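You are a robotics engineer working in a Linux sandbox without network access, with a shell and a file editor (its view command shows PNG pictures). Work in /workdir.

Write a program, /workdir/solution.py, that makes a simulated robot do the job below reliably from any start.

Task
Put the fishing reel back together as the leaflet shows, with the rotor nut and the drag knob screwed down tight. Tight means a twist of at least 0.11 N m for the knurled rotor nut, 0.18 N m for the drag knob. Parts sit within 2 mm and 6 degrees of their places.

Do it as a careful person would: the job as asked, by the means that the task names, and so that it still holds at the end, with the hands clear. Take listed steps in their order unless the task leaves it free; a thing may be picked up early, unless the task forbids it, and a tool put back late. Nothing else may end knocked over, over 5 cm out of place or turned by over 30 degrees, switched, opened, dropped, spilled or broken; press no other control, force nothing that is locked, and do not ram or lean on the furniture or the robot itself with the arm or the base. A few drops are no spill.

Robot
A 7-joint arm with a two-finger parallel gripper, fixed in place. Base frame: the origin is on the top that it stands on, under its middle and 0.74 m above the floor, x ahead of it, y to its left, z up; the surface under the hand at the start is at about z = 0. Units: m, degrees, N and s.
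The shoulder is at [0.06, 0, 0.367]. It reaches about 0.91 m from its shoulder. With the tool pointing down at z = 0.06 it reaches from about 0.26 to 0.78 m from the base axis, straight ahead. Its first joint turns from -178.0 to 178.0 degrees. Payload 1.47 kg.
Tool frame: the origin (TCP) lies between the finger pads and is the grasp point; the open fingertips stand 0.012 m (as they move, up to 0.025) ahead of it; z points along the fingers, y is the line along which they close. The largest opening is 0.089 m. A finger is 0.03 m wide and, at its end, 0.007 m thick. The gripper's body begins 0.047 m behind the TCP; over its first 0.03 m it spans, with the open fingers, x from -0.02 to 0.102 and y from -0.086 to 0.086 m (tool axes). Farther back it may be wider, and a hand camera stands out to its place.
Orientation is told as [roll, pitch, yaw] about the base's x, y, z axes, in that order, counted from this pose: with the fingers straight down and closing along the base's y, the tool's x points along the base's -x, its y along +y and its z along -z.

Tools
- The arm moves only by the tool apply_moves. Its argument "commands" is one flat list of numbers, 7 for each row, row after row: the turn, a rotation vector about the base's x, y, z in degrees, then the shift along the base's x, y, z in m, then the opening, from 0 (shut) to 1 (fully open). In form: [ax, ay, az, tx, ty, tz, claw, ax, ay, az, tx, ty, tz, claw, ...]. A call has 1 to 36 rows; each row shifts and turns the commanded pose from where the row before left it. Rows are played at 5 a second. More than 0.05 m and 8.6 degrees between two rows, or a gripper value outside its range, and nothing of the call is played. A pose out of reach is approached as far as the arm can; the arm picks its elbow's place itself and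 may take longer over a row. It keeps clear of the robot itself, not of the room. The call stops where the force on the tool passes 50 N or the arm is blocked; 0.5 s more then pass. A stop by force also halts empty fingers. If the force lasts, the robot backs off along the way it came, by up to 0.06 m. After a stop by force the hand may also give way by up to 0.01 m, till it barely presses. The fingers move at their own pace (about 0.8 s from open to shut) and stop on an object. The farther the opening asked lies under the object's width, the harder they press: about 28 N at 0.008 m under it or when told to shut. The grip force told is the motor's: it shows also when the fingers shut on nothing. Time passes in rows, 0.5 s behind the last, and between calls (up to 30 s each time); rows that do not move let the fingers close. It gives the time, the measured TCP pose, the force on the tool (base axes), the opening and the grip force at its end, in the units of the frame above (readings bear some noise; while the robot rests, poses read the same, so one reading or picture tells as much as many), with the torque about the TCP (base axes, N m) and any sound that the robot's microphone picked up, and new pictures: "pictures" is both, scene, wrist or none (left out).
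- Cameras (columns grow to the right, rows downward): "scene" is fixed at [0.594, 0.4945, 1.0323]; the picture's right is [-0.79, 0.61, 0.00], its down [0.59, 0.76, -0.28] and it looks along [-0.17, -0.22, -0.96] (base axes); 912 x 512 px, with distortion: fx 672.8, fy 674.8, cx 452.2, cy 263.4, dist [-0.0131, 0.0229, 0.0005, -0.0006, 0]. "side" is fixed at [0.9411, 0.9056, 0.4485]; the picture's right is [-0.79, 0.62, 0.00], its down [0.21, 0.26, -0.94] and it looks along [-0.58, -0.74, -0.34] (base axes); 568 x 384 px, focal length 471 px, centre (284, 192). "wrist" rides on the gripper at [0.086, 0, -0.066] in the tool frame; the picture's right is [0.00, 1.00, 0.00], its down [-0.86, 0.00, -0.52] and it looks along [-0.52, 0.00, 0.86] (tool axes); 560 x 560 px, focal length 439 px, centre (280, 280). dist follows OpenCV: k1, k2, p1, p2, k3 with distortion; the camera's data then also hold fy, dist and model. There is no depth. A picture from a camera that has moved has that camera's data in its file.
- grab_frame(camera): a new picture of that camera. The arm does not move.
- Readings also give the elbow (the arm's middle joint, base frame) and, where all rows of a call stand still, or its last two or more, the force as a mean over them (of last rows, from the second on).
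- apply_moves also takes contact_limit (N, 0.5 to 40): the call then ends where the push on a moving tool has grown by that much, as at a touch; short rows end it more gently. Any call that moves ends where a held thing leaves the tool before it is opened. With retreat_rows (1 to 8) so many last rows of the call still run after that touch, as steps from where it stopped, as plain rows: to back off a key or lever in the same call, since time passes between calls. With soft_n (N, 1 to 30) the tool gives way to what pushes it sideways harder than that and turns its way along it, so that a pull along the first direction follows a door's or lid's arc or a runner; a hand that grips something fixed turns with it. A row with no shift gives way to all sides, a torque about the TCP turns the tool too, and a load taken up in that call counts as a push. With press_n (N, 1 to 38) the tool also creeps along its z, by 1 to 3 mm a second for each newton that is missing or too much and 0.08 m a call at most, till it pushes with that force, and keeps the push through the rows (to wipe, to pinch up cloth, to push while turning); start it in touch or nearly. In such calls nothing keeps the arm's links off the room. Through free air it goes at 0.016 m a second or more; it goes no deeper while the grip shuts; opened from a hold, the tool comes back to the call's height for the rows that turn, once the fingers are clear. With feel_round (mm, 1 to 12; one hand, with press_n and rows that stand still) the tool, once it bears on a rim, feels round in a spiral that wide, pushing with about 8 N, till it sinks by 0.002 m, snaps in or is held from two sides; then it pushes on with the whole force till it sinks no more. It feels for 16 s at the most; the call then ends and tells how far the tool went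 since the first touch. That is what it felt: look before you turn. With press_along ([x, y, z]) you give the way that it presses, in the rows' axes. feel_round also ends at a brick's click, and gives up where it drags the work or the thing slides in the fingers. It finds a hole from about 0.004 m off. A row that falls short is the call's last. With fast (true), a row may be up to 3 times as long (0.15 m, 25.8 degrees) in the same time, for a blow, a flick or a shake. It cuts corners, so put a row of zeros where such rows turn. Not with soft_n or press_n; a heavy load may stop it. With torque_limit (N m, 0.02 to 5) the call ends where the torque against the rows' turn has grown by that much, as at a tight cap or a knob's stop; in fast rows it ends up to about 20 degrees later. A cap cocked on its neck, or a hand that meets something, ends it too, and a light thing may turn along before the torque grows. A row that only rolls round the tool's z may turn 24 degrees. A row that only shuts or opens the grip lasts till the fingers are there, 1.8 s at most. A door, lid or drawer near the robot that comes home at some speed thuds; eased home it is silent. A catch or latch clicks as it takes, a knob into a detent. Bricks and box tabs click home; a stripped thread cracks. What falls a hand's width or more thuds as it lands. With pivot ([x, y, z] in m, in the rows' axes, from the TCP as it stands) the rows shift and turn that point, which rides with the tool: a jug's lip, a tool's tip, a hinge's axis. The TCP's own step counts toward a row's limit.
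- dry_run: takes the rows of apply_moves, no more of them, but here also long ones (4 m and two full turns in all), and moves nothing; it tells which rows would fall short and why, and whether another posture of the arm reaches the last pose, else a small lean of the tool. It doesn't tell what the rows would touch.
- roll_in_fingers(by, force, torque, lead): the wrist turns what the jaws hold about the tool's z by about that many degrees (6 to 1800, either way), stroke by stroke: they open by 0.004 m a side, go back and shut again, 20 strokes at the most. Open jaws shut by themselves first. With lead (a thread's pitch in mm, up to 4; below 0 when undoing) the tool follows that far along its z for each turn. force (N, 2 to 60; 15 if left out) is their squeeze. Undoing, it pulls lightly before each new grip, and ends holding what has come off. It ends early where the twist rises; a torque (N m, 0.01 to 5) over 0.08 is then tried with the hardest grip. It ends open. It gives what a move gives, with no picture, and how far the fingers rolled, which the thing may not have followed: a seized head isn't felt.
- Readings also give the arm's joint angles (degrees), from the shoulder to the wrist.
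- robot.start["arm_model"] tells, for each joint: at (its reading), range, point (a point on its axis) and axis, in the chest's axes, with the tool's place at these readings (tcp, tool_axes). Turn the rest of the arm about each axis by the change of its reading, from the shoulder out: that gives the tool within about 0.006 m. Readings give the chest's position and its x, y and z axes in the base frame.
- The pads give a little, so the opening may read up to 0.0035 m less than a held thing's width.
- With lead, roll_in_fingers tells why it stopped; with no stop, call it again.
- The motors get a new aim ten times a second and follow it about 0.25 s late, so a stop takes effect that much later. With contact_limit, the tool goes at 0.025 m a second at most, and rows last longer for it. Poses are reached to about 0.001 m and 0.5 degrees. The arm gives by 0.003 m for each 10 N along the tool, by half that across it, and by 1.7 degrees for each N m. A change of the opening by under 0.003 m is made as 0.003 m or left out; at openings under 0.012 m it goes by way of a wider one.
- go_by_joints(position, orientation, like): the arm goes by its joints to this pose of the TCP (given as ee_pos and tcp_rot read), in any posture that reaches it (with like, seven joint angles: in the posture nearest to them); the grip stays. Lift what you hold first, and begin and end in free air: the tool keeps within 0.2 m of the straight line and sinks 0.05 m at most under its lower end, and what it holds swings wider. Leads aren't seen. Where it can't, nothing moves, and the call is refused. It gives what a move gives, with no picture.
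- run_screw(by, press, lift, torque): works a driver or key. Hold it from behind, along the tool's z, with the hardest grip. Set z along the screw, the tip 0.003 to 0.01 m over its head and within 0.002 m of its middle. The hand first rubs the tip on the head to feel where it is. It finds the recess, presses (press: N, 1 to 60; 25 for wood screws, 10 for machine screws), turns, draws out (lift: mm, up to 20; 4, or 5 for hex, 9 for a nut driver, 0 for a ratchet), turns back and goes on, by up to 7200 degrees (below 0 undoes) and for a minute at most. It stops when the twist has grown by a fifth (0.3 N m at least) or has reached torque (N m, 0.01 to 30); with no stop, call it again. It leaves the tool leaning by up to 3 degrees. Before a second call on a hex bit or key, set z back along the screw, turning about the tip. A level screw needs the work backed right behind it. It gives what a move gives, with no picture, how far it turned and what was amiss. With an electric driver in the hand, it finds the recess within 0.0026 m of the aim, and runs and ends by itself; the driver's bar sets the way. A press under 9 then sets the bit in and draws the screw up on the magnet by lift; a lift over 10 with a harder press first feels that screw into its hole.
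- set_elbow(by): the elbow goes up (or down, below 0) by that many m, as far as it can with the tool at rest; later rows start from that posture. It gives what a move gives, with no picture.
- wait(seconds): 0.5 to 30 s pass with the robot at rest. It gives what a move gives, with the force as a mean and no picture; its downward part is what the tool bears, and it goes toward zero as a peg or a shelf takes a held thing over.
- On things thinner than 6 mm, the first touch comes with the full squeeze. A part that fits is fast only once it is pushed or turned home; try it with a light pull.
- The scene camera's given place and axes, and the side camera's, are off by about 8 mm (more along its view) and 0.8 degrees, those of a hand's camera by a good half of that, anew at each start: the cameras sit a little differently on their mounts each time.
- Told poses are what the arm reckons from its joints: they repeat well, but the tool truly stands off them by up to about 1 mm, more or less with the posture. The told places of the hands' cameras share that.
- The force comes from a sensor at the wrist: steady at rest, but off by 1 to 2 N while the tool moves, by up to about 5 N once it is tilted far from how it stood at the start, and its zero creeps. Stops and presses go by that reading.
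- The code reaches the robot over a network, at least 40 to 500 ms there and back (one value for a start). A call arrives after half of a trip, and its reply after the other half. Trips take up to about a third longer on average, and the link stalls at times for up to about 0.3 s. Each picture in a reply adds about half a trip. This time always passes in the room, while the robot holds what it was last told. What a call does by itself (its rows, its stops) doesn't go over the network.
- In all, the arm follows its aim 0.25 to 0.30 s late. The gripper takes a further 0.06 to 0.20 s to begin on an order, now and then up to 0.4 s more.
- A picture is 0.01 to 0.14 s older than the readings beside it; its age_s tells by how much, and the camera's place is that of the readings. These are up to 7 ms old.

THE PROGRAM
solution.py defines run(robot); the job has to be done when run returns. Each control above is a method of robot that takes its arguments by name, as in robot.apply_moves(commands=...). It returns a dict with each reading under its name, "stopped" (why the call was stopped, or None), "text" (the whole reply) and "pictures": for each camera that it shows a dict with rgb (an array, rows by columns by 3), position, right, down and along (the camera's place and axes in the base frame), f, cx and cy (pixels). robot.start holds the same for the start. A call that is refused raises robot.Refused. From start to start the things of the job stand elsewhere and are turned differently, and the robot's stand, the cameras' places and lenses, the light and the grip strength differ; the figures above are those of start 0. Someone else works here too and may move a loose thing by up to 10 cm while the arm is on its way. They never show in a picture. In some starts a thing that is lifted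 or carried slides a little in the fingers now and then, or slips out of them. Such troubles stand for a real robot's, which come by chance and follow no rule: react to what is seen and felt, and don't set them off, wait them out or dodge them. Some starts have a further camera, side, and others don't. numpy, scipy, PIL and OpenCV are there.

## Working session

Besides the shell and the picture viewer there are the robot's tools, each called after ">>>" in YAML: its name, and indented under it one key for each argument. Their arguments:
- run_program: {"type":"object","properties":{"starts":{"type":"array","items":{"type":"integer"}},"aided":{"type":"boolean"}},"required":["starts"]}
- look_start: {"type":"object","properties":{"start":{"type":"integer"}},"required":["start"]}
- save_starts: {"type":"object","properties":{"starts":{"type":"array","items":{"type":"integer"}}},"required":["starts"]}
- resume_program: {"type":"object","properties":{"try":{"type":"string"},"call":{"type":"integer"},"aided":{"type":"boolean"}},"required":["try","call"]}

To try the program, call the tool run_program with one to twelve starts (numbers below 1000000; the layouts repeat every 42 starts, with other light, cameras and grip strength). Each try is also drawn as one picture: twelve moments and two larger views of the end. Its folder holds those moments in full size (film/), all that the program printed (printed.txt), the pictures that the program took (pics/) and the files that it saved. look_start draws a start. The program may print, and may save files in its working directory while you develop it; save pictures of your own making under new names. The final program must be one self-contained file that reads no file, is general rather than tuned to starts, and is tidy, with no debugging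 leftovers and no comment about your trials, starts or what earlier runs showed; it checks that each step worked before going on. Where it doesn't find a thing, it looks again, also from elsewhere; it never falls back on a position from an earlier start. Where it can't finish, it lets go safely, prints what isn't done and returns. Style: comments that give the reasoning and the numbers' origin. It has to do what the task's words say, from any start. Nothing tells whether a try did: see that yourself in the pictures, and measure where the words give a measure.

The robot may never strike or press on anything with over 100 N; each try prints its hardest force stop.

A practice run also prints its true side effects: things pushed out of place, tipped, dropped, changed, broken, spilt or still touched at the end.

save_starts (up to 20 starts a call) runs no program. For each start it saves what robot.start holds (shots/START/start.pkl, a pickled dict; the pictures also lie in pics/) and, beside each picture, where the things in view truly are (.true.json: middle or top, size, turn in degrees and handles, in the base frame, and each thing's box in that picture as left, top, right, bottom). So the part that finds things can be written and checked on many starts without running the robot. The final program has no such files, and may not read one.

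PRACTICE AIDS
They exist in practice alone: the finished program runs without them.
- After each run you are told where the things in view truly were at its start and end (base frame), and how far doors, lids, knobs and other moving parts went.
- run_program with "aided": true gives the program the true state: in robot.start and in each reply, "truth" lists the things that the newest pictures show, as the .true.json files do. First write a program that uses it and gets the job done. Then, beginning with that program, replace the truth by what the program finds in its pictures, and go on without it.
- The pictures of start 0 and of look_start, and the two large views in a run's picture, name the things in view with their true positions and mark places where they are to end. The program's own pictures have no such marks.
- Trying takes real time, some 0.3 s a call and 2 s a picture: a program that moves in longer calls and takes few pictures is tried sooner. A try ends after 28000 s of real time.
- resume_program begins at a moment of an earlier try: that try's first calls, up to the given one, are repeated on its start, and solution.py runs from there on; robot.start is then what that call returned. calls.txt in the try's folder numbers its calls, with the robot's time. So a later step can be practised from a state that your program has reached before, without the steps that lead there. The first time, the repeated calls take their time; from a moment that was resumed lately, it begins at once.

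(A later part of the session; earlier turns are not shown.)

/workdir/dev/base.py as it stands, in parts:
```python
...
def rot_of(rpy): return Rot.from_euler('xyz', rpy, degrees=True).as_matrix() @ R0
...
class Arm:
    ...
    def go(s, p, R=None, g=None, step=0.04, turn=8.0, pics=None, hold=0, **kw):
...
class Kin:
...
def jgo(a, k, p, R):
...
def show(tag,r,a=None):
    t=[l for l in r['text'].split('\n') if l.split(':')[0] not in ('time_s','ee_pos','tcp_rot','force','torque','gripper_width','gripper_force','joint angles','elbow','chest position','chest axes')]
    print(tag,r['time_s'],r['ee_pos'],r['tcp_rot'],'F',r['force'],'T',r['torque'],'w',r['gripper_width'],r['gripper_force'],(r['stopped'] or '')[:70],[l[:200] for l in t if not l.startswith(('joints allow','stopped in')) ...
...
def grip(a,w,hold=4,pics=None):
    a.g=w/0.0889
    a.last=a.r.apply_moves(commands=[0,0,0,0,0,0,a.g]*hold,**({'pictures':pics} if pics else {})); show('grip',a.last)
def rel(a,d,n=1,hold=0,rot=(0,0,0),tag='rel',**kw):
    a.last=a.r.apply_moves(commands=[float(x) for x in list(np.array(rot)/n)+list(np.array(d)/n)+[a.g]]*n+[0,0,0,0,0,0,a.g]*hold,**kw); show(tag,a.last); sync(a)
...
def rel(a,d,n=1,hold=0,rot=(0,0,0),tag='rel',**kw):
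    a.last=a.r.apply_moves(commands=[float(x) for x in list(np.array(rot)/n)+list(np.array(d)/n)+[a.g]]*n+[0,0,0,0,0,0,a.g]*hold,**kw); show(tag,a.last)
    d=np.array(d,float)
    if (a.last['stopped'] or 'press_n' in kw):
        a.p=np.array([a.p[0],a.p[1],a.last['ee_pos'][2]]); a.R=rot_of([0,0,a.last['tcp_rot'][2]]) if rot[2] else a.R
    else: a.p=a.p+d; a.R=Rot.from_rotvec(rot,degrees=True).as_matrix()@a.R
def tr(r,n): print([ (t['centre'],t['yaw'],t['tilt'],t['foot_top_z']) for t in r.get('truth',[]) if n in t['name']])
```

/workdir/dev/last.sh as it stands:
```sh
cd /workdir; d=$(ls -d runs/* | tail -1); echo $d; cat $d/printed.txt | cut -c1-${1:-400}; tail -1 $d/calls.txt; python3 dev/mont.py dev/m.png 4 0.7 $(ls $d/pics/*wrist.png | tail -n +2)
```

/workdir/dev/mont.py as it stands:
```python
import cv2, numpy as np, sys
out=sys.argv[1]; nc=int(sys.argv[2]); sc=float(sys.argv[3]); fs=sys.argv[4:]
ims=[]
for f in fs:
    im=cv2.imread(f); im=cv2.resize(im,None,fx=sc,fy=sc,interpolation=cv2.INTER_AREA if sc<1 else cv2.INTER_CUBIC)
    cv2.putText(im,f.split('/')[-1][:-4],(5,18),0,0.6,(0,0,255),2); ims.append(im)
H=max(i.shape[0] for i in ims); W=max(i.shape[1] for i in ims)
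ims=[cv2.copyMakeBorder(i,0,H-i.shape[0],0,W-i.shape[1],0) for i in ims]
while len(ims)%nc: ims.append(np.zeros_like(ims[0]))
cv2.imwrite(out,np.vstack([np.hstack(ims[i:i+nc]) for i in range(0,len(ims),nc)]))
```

>>> resume_program:
  try: "runs/011_start0"
  call: 58
  aided: true

```text
start 0: the program ran to its end; ended at 290 s after 22 calls; force stops 0; side effects: none; picture: runs/012_start0/film.png
truly, at the start (base frame, m): reel rotor middle [0.507, 0.344, 0.021], turned 81.0 degrees; click gear middle [0.675, 0.376, 0.004], turned 101.0 degrees; reel spool middle [0.138, 0.258, 0.023], turned -60.0 degrees; fiber drag washer middle [0.642, 0.132, 0.02], turned -156.0 degrees; steel drag washer middle [0.69, 0.153, 0.02], turned -156.0 degrees; knurled rotor nut middle [0.57, 0.108, 0.006], turned -123.0 degrees; drag knob middle [0.37, 0.201, 0.011], turned 40.0 degrees; leaflet middle [0.627, -0.05, 0.133], turned -175.0 degrees
truly, at the end (base frame, m): reel rotor middle [0.486, 0.192, 0.113], turned -171.0 degrees; click gear middle [0.487, 0.184, 0.121], turned 164.0 degrees; reel spool middle [0.487, 0.184, 0.124], turned -120.0 degrees; fiber drag washer middle [0.642, 0.132, 0.02], turned -156.0 degrees; steel drag washer middle [0.69, 0.153, 0.02], turned -156.0 degrees; knurled rotor nut middle [0.487, 0.184, 0.11], turned -23.0 degrees; drag knob middle [0.37, 0.201, 0.011], turned 40.0 degrees; washer rest middle [0.666, 0.142, 0.009], turned -156.0 degrees; leaflet middle [0.627, -0.05, 0.133], turned -175.0 degrees
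2004] [-0.3, 0.0, -178.8] F [0.1, 0.6, -0.1] T [-0.1, 0.01, 0.0] w 0.0335 0.0  ['mean force: [0.04, 0.56, -0.1]']
jgo [31. 71. -0. 37. -0. 73.  0.] 0.0 [30.7, 71.2, 2.5, 35.7, -2.6, 73.3, 1.2] 253.6 [-0.      0.0007  0.0004] None
down 255.6 [0.6724, 0.3741, 0.028] [0.1, 0.0, -149.0] F [-0.1, 0.4, -0.2] T [-0.06, -0.02, 0.01] w 0.0335 0.1  ['mean force: [-0.04, 0.46, -0.43]']
grip 257.7 [0.6727, 0.3742, 0.0268] [0.1, 0.0, -149.0] F [-0.1, 0.6, 0.2] T [-0.1, -0.02, 0.01] w 0.0203 28.5  ['mean force: [-0.11, 0.5, 0.05]']
jgo [ 23.   9.   0. 128.  -0.  44. -76.] 0.0 [21.8, 9.0, 1.4, 127.3, -0.2, 44.0, -75.7] 262.3 [-0.0003 -0.0004 -0.0002] None
over 263.6 [0.4879, 0.1836, 0.1869] [-0.1, 0.0, -81.0] F [-0.1, 0.3, 0.0] T [-0.06, -0.01, 0.01] w 0.0203 28.0  ['mean force: [0.04, 0.3, -0.26]']
rel 265.7 [0.4877, 0.1827, 0.1794] [-0.1, 0.0, -81.1] F [0.7, -1.3, 0.8] T [-0.1, -0.03, 0.01] w 0.0203 28.1 stopped in row 6: the force on the tool changed by as much as was aske []
[([0.487, 0.186, 0.157], 168.0, 0, [0.153, 0.161])]
grip 267.5 [0.487, 0.1836, 0.1795] [-0.1, -0.1, -81.0] F [-0.2, 0.4, 0.3] T [-0.06, -0.02, 0.0] w 0.0296 0.2  ['mean force: [0.03, 0.06, 0.25]']
[([0.487, 0.184, 0.121], 163.0, 0, [0.117, 0.125])]
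grip 270.9 [0.4878, 0.1834, 0.2102] [-0.1, -0.1, -81.0] F [0.1, 0.6, 0.2] T [-0.1, 0.01, 0.01] w 0.0749 0.0  ['mean force: [0.06, 0.52, 0.04]']
jgo [ 73. -14.   0. 169.  -0.  25.   0.] 0.0 [71.6, -14.5, 1.9, 169.4, 1.4, 25.0, -1.0] 273.3 [-0.0005 -0.0002 -0.0003] None
down 275.1 [0.1378, 0.2578, 0.0403] [-0.2, 0.0, -106.7] F [-0.1, 0.4, 0.0] T [-0.06, -0.03, 0.01] w 0.0749 0.0  ['mean force: [-0.22, 0.85, -0.36]']
grip 277.0 [0.1378, 0.2577, 0.0404] [-0.2, 0.0, -106.7] F [0.1, 0.0, 0.5] T [-0.05, -0.02, 0.02] w 0.0581 27.7  ['mean force: [-0.03, 0.23, 0.29]']
jgo [ 23.   7.   0. 127.  -0.  46.  14.] 0.0 [25.0, 7.4, -1.8, 126.9, 0.1, 45.8, 14.3] 280.6 [ 0.     -0.0006  0.0001] None
over 282.0 [0.4869, 0.1831, 0.1998] [0.1, 0.0, -170.9] F [0.0, 0.3, -1.0] T [-0.06, 0.0, 0.0] w 0.0577 28.1  ['mean force: [0.13, 0.49, -1.18]']
rel 286.4 [0.4869, 0.1837, 0.1683] [0.1, 0.0, -170.9] F [-0.5, 0.7, -0.8] T [-0.1, -0.05, 0.01] w 0.0577 27.7 stopped in row 18: the force on the tool changed by as much as was ask []
[([0.488, 0.184, 0.15], -121.0, 0, [0.128, 0.173])]
grip 288.2 [0.4869, 0.1837, 0.1682] [0.1, 0.0, -170.9] F [-0.2, 0.6, -0.1] T [-0.1, -0.02, 0.01] w 0.0749 0.1  ['mean force: [-0.36, 0.59, -0.12]']
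[([0.487, 0.184, 0.124], -120.0, 0, [0.102, 0.147])]
```

```bash
bash /workdir/dev/last.sh 220 | grep -v -E "^(ee_pos|tcp_rot|force|torque|gripper|elbow|chest|joint)"
```

```text
runs/012_start0
grip 248.0 [0.4872, 0.1838, 0.1311] [-0.3, 0.0, -178.8] F [0.1, 0.3, -0.1] T [-0.06, 0.0, 0.0] w 0.0296 0.1  ['mean force: [-0.09, 0.31, -0.03]']
grip 250.9 [0.4875, 0.1831, 0.2004] [-0.3, 0.0, -178.8] F [0.1, 0.6, -0.1] T [-0.1, 0.01, 0.0] w 0.0335 0.0  ['mean force: [0.04, 0.56, -0.1]']
jgo [31. 71. -0. 37. -0. 73.  0.] 0.0 [30.7, 71.2, 2.5, 35.7, -2.6, 73.3, 1.2] 253.6 [-0.      0.0007  0.0004] None
down 255.6 [0.6724, 0.3741, 0.028] [0.1, 0.0, -149.0] F [-0.1, 0.4, -0.2] T [-0.06, -0.02, 0.01] w 0.0335 0.1  ['mean force: [-0.04, 0.46, -0.43]']
grip 257.7 [0.6727, 0.3742, 0.0268] [0.1, 0.0, -149.0] F [-0.1, 0.6, 0.2] T [-0.1, -0.02, 0.01] w 0.0203 28.5  ['mean force: [-0.11, 0.5, 0.05]']
jgo [ 23.   9.   0. 128.  -0.  44. -76.] 0.0 [21.8, 9.0, 1.4, 127.3, -0.2, 44.0, -75.7] 262.3 [-0.0003 -0.0004 -0.0002] None
over 263.6 [0.4879, 0.1836, 0.1869] [-0.1, 0.0, -81.0] F [-0.1, 0.3, 0.0] T [-0.06, -0.01, 0.01] w 0.0203 28.0  ['mean force: [0.04, 0.3, -0.26]']
rel 265.7 [0.4877, 0.1827, 0.1794] [-0.1, 0.0, -81.1] F [0.7, -1.3, 0.8] T [-0.1, -0.03, 0.01] w 0.0203 28.1 stopped in row 6: the force on the tool changed by as much as was aske []
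[([0.487, 0.186, 0.157], 168.0, 0, [0.153, 0.161])]
grip 267.5 [0.487, 0.1836, 0.1795] [-0.1, -0.1, -81.0] F [-0.2, 0.4, 0.3] T [-0.06, -0.02, 0.0] w 0.0296 0.2  ['mean force: [0.03, 0.06, 0.25]']
[([0.487, 0.184, 0.121], 163.0, 0, [0.117, 0.125])]
grip 270.9 [0.4878, 0.1834, 0.2102] [-0.1, -0.1, -81.0] F [0.1, 0.6, 0.2] T [-0.1, 0.01, 0.01] w 0.0749 0.0  ['mean force: [0.06, 0.52, 0.04]']
jgo [ 73. -14.   0. 169.  -0.  25.   0.] 0.0 [71.6, -14.5, 1.9, 169.4, 1.4, 25.0, -1.0] 273.3 [-0.0005 -0.0002 -0.0003] None
down 275.1 [0.1378, 0.2578, 0.0403] [-0.2, 0.0, -106.7] F [-0.1, 0.4, 0.0] T [-0.06, -0.03, 0.01] w 0.0749 0.0  ['mean force: [-0.22, 0.85, -0.36]']
grip 277.0 [0.1378, 0.2577, 0.0404] [-0.2, 0.0, -106.7] F [0.1, 0.0, 0.5] T [-0.05, -0.02, 0.02] w 0.0581 27.7  ['mean force: [-0.03, 0.23, 0.29]']
jgo [ 23.   7.   0. 127.  -0.  46.  14.] 0.0 [25.0, 7.4, -1.8, 126.9, 0.1, 45.8, 14.3] 280.6 [ 0.     -0.0006  0.0001] None
over 282.0 [0.4869, 0.1831, 0.1998] [0.1, 0.0, -170.9] F [0.0, 0.3, -1.0] T [-0.06, 0.0, 0.0] w 0.0577 28.1  ['mean force: [0.13, 0.49, -1.18]']
rel 286.4 [0.4869, 0.1837, 0.1683] [0.1, 0.0, -170.9] F [-0.5, 0.7, -0.8] T [-0.1, -0.05, 0.01] w 0.0577 27.7 stopped in row 18: the force on the tool changed by as much as was ask []
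[([0.488, 0.184, 0.15], -121.0, 0, [0.128, 0.173])]
grip 288.2 [0.4869, 0.1837, 0.1682] [0.1, 0.0, -170.9] F [-0.2, 0.6, -0.1] T [-0.1, -0.02, 0.01] w 0.0749 0.1  ['mean force: [-0.36, 0.59, -0.12]']
[([0.487, 0.184, 0.124], -120.0, 0, [0.102, 0.147])]
80 289.8 s apply_moves
```

View /workdir/dev/m.png

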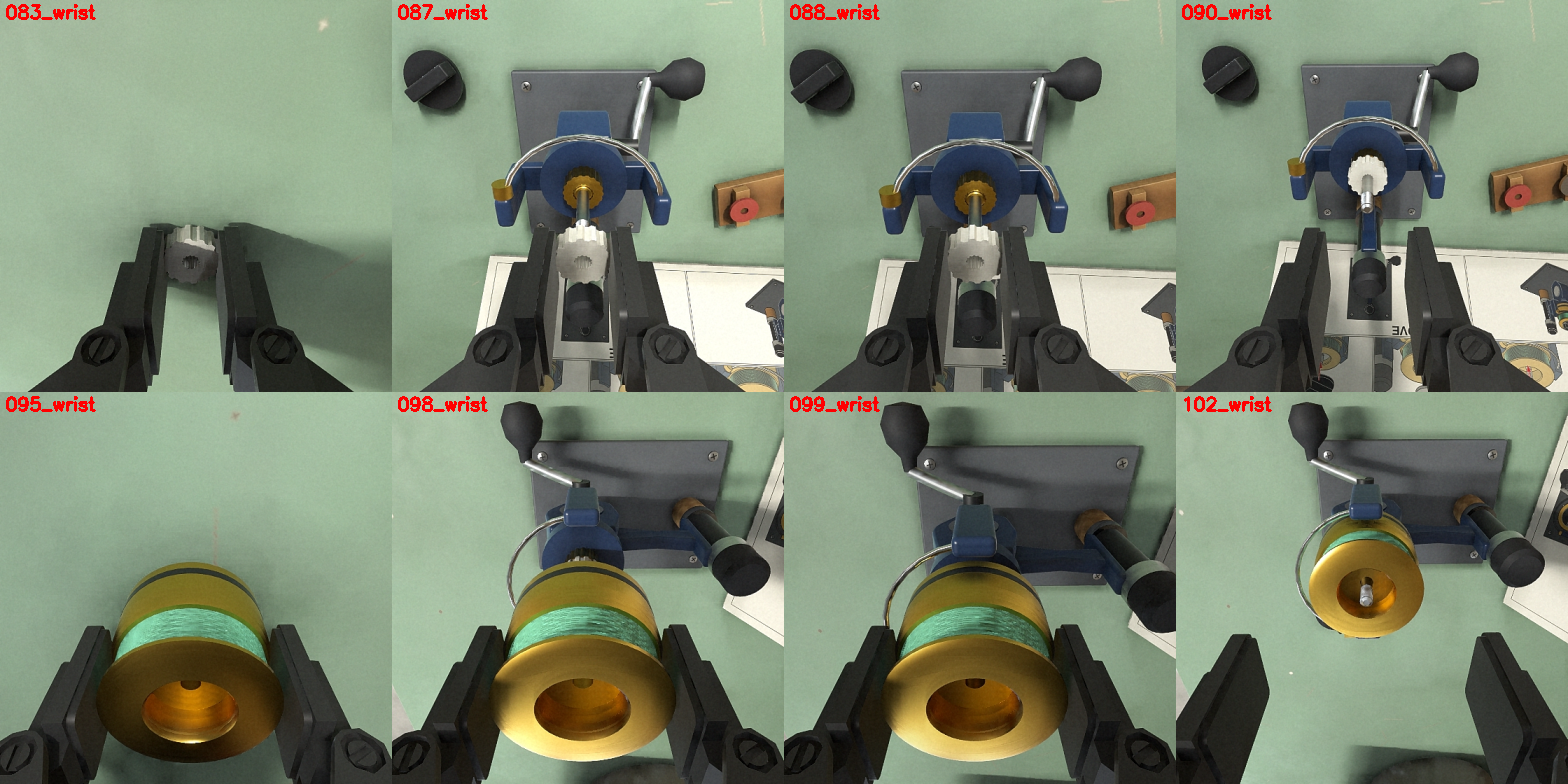

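```bash
cd /workdir
cat > dev/e1.py <<'E'
def run(robot):
    a = Arm(robot); k = Kin(robot.start); 
    def pick(P,yaw,z,w0,w1):
        R=rot_of([0,0,yaw]); P=np.array([P[0],P[1],0]); grip(a,w0)
        jgo(a,k,P+[0,0,0.14],R)
        a.go(P+[0,0,z],hold=2); show('down',a.last)
        grip(a,w1,pics='wrist')
        a.go(P+[0,0,0.14],hold=1)
    def put(z0,dz,w,name,yaw=-80.95):
        a.go([a.p[0],a.p[1],z0+0.02]); a.go(S+[0,0,z0+0.02],rot_of([0,0,yaw]))
        a.go(S+[0,0,z0],hold=2,pics='wrist'); show('over',a.last)
        rel(a,[0,0,-dz],n=int(dz/0.002),contact_limit=4,pictures='wrist'); tr(a.last,name)
        if w: grip(a,w); a.go(S+[0,0,0.21],hold=2,pics='wrist'); tr(a.last,name)
    C=np.array([0.66601,0.14186]); u=np.array([np.cos(np.radians(-155.95)),np.sin(np.radians(-155.95))])
    pick(C+0.026*u,-65.95,0.0425,0.035,0.015); put(0.187,0.02,0.034,'fiber')
    pick(C-0.026*u,-65.95,0.0425,0.035,0.015); put(0.187,0.02,0.034,'steel')
    pick([0.37033,0.20107],220.2,0.037,0.025,0.0); put(0.2,0.04,0,'knob',yaw=200)
    for s in range(2):
        rel(a,[0,0,0],n=36,rot=[0,0,-180],torque_limit=0.1,pictures='wrist'); tr(a.last,'knob')
        grip(a,0.05); rel(a,[0,0,0],n=8,rot=[0,0,180]); grip(a,0.0)
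    grip(a,0.06); a.go(S+[0,0,0.21],hold=2,pics='wrist'); tr(a.last,'knob')
    R=rot_of([0,0,-155.95]); P=np.r_[C,0]
    jgo(a,k,P+[0,0,0.14],R); a.go(P+[0,0,0.026],hold=2); grip(a,0.03,pics='wrist')
    rel(a,[0,0,0.01],n=10,hold=3,contact_limit=10,pictures='wrist'); tr(a.last,'rest')
    rel(a,[0,0,-0.01],n=10,hold=3,contact_limit=5); grip(a,0.06); a.go(P+[0,0,0.14])
E
cat dev/base.py dev/e1.py > solution.py
```

```text
(no output)
```

>>> resume_program:
  try: "runs/012_start0"
  call: 80
  aided: true

```text
start 0: the program ran to its end; ended at 403 s after 48 calls; force stops 0; side effects: none; picture: runs/013_start0/film.png
truly, at the start (base frame, m): reel rotor middle [0.507, 0.344, 0.021], turned 81.0 degrees; click gear middle [0.675, 0.376, 0.004], turned 101.0 degrees; reel spool middle [0.138, 0.258, 0.023], turned -60.0 degrees; fiber drag washer middle [0.642, 0.132, 0.02], turned -156.0 degrees; steel drag washer middle [0.69, 0.153, 0.02], turned -156.0 degrees; knurled rotor nut middle [0.57, 0.108, 0.006], turned -123.0 degrees; drag knob middle [0.37, 0.201, 0.011], turned 40.0 degrees; leaflet middle [0.627, -0.05, 0.133], turned -175.0 degrees
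truly, at the end (base frame, m): reel rotor middle [0.486, 0.192, 0.113], turned -171.0 degrees; click gear middle [0.429, 0.285, 0.004], turned 141.0 degrees; reel spool middle [0.111, 0.287, 0.023], turned -62.0 degrees; fiber drag washer middle [0.487, 0.184, 0.118], turned -152.0 degrees; steel drag washer middle [0.488, 0.184, 0.121], turned 170.0 degrees; drag knob middle [0.487, 0.184, 0.156], turned 20.0 degrees; washer rest middle [0.666, 0.142, 0.009], turned -156.0 degrees; leaflet middle [0.627, -0.05, 0.133], turned -175.0 degrees
1]']
over 348.1 [0.4868, 0.1836, 0.2002] [0.1, 0.0, -160.0] F [-0.5, 0.2, -0.2] T [-0.03, -0.07, 0.01] w 0.0101 28.0  ['mean force: [-0.2, 0.26, -0.59]']
rel 351.1 [0.4876, 0.1839, 0.1826] [0.1, 0.0, -160.0] F [0.1, 0.4, 0.5] T [-0.05, -0.01, 0.02] w 0.0101 27.9 stopped in row 11: the force on the tool changed by as much as was ask []
[([0.487, 0.184, 0.156], 20.0, 0, [0.145, 0.167])]
rel 359.1 [0.4871, 0.1837, 0.1822] [0.1, 0.0, 19.9] F [0.3, 0.2, -2.8] T [0.01, -0.03, 0.01] w 0.0101 28.4  []
[([0.487, 0.184, 0.156], -160.0, 0, [0.145, 0.167])]
grip 361.4 [0.4877, 0.1839, 0.1829] [0.1, 0.1, 20.0] F [-0.2, 0.0, -0.3] T [-0.01, -0.03, 0.01] w 0.0491 0.1  ['mean force: [-0.06, 0.17, -0.61]']
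rel 363.7 [0.4874, 0.184, 0.1829] [0.0, -0.1, -159.7] F [0.0, 0.1, -0.2] T [-0.03, 0.0, -0.01] w 0.0495 0.1  []
grip 365.8 [0.4875, 0.1839, 0.1826] [0.0, -0.1, -159.9] F [0.2, -1.1, 0.0] T [0.01, -0.04, 0.01] w 0.0101 27.7  ['mean force: [0.07, -0.47, 0.01]']
rel 375.0 [0.4872, 0.1837, 0.1822] [0.0, -0.1, 20.2] F [0.2, 0.5, -0.1] T [-0.03, -0.06, -0.01] w 0.0101 27.7  []
[([0.487, 0.184, 0.156], 20.0, 0, [0.145, 0.167])]
grip 378.0 [0.4871, 0.1838, 0.1831] [0.0, -0.1, 20.2] F [-0.3, -0.1, -0.2] T [-0.01, -0.04, 0.01] w 0.0491 0.1  ['mean force: [-0.31, 0.2, -0.36]']
rel 380.3 [0.4876, 0.1834, 0.1829] [0.1, 0.1, -159.9] F [-0.2, 0.4, 0.0] T [-0.07, -0.03, 0.01] w 0.0495 0.1  []
grip 382.5 [0.4872, 0.1838, 0.1826] [0.0, 0.1, -160.1] F [-0.4, 0.5, 0.1] T [-0.02, -0.04, 0.03] w 0.0101 27.7  ['mean force: [-0.44, 0.76, 0.05]']
grip 384.6 [0.4873, 0.1837, 0.1826] [0.0, 0.1, -160.1] F [-0.5, 0.3, 0.1] T [-0.05, -0.07, 0.0] w 0.0601 0.0  ['mean force: [-0.36, 0.31, 0.06]']
[([0.487, 0.184, 0.156], 20.0, 0, [0.145, 0.167])]
jgo [ 13.  42.  -0.  88.  -0.  50. -11.] 0.0 [13.3, 41.9, -0.1, 88.6, 0.2, 49.4, -10.9] 388.6 [-0.0005  0.0005 -0.0003] None
grip 393.0 [0.6662, 0.1414, 0.0259] [0.0, 0.1, -156.0] F [-0.4, 0.2, 0.1] T [-0.05, -0.07, 0.0] w 0.0441 27.7  ['mean force: [-0.35, 0.25, 0.19]']
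rel 396.5 [0.6661, 0.1418, 0.0364] [0.0, 0.1, -156.0] F [-0.2, 0.2, -0.6] T [-0.04, -0.04, 0.0] w 0.0441 27.9  ['mean force: [-0.13, 0.18, -0.49]']
[([0.666, 0.142, 0.02], -156.0, 0, [0.011, 0.029])]
rel 399.9 [0.6665, 0.1418, 0.0264] [0.0, 0.1, -156.0] F [-0.2, 0.4, -0.5] T [-0.06, -0.03, 0.01] w 0.0441 27.8  ['mean force: [-0.15, 0.32, -0.27]']
grip 401.9 [0.6665, 0.1418, 0.0263] [0.0, 0.1, -156.0] F [-0.2, 0.5, -0.2] T [-0.09, -0.03, 0.01] w 0.0601 0.2  ['mean force: [-0.16, 0.34, -0.07]']
```

```bash
bash /workdir/dev/last.sh 170 | grep -v -E "^(ee_pos|tcp_rot|force|torque|gripper|elbow|chest|joint|jgo)" | head -32
```

```text
runs/013_start0
grip 295.7 [0.4872, 0.1837, 0.1712] [0.1, 0.0, -170.8] F [0.0, 0.2, 0.0] T [-0.03, -0.01, 0.0] w 0.0347 0.1  ['mean force: [-0.08, 0.22, -0.1]']
down 300.6 [0.642, 0.131, 0.0425] [-0.2, 0.1, -66.1] F [-0.3, 0.2, -0.2] T [-0.03, -0.04, 0.01] w 0.0347 0.1  ['mean force: [0.01, 0.2, -0.59]']
grip 302.3 [0.642, 0.131, 0.0426] [-0.2, 0.1, -66.1] F [-0.2, 0.3, 0.1] T [-0.04, -0.04, 0.01] w 0.025 24.9  ['mean force: [-0.3, 0.27, 0.06]']
over 308.5 [0.4867, 0.1837, 0.1869] [0.0, -0.2, -81.0] F [-0.5, 0.6, -0.1] T [-0.09, -0.08, 0.01] w 0.0246 23.4  ['mean force: [-0.19, 0.57, -0.22]']
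rel 311.4 [0.4872, 0.1838, 0.1674] [0.0, -0.2, -81.0] F [-0.1, 0.4, 0.0] T [-0.06, -0.03, 0.01] w 0.0246 23.4  []
[([0.487, 0.184, 0.144], -158.0, 0, [0.143, 0.146])]
grip 313.4 [0.4871, 0.1837, 0.1673] [0.0, -0.2, -81.0] F [-0.1, 0.4, 0.0] T [-0.06, -0.01, 0.0] w 0.0343 0.0  ['mean force: [-0.08, 0.43, 0.05]']
[([0.487, 0.184, 0.118], -152.0, 0, [0.117, 0.12])]
grip 316.7 [0.487, 0.1836, 0.2099] [0.0, -0.2, -81.0] F [0.1, 0.5, -0.4] T [-0.08, 0.01, 0.01] w 0.0343 0.1  ['mean force: [0.0, 0.42, -0.39]']
down 320.3 [0.6897, 0.1524, 0.0424] [0.1, -0.1, -65.7] F [-0.3, 0.2, 0.1] T [-0.03, -0.05, 0.0] w 0.0343 0.1  ['mean force: [-0.09, 0.27, -0.31]']
grip 322.3 [0.6896, 0.1523, 0.0426] [0.1, -0.1, -65.7] F [-0.6, 0.3, 0.3] T [-0.05, -0.1, 0.01] w 0.025 24.5  ['mean force: [-0.47, 0.23, 0.26]']
over 328.5 [0.4868, 0.1834, 0.1865] [0.0, 0.0, -80.8] F [0.1, 0.2, 0.1] T [-0.04, 0.0, 0.01] w 0.0246 23.0  ['mean force: [0.15, 0.29, -0.31]']
rel 331.4 [0.4873, 0.1835, 0.167] [0.0, 0.0, -80.8] F [0.1, 0.0, 0.2] T [-0.01, 0.01, 0.01] w 0.0246 22.9  []
[([0.487, 0.184, 0.144], 178.0, 0, [0.142, 0.145])]
grip 333.2 [0.4873, 0.1835, 0.1671] [0.0, 0.0, -80.8] F [0.1, 0.0, 0.1] T [0.0, 0.01, 0.01] w 0.0343 0.2  ['mean force: [0.15, 0.01, 0.16]']
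[([0.488, 0.184, 0.121], 170.0, 0, [0.12, 0.123])]
grip 336.6 [0.4875, 0.1833, 0.2102] [0.0, 0.0, -80.8] F [-0.1, 0.4, 0.1] T [-0.05, -0.01, 0.0] w 0.0257 0.0  ['mean force: [-0.12, 0.56, 0.2]']
down 340.6 [0.3706, 0.2011, 0.0371] [0.1, 0.0, -139.9] F [-0.2, 0.2, 0.0] T [-0.04, -0.03, 0.01] w 0.0257 0.0  ['mean force: [0.07, 0.4, -0.32]']
grip 342.6 [0.3705, 0.2011, 0.0372] [0.1, 0.0, -139.9] F [-0.1, 0.2, 0.1] T [-0.04, -0.02, 0.01] w 0.0101 28.2  ['mean force: [-0.06, 0.21, -0.01]']
over 348.1 [0.4868, 0.1836, 0.2002] [0.1, 0.0, -160.0] F [-0.5, 0.2, -0.2] T [-0.03, -0.07, 0.01] w 0.0101 28.0  ['mean force: [-0.2, 0.26, -0.59]']
rel 351.1 [0.4876, 0.1839, 0.1826] [0.1, 0.0, -160.0] F [0.1, 0.4, 0.5] T [-0.05, -0.01, 0.02] w 0.0101 27.9 stopped in row 11: the force on the tool changed by as much a
[([0.487, 0.184, 0.156], 20.0, 0, [0.145, 0.167])]
rel 359.1 [0.4871, 0.1837, 0.1822] [0.1, 0.0, 19.9] F [0.3, 0.2, -2.8] T [0.01, -0.03, 0.01] w 0.0101 28.4  []
[([0.487, 0.184, 0.156], -160.0, 0, [0.145, 0.167])]
grip 361.4 [0.4877, 0.1839, 0.1829] [0.1, 0.1, 20.0] F [-0.2, 0.0, -0.3] T [-0.01, -0.03, 0.01] w 0.0491 0.1  ['mean force: [-0.06, 0.17, -0.61]']
rel 363.7 [0.4874, 0.184, 0.1829] [0.0, -0.1, -159.7] F [0.0, 0.1, -0.2] T [-0.03, 0.0, -0.01] w 0.0495 0.1  []
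grip 365.8 [0.4875, 0.1839, 0.1826] [0.0, -0.1, -159.9] F [0.2, -1.1, 0.0] T [0.01, -0.04, 0.01] w 0.0101 27.7  ['mean force: [0.07, -0.47, 0.01]']
rel 375.0 [0.4872, 0.1837, 0.1822] [0.0, -0.1, 20.2] F [0.2, 0.5, -0.1] T [-0.03, -0.06, -0.01] w 0.0101 27.7  []
[([0.487, 0.184, 0.156], 20.0, 0, [0.145, 0.167])]
grip 378.0 [0.4871, 0.1838, 0.1831] [0.0, -0.1, 20.2] F [-0.3, -0.1, -0.2] T [-0.01, -0.04, 0.01] w 0.0491 0.1  ['mean force: [-0.31, 0.2, -0.36]']
rel 380.3 [0.4876, 0.1834, 0.1829] [0.1, 0.1, -159.9] F [-0.2, 0.4, 0.0] T [-0.07, -0.03, 0.01] w 0.0495 0.1  []
```

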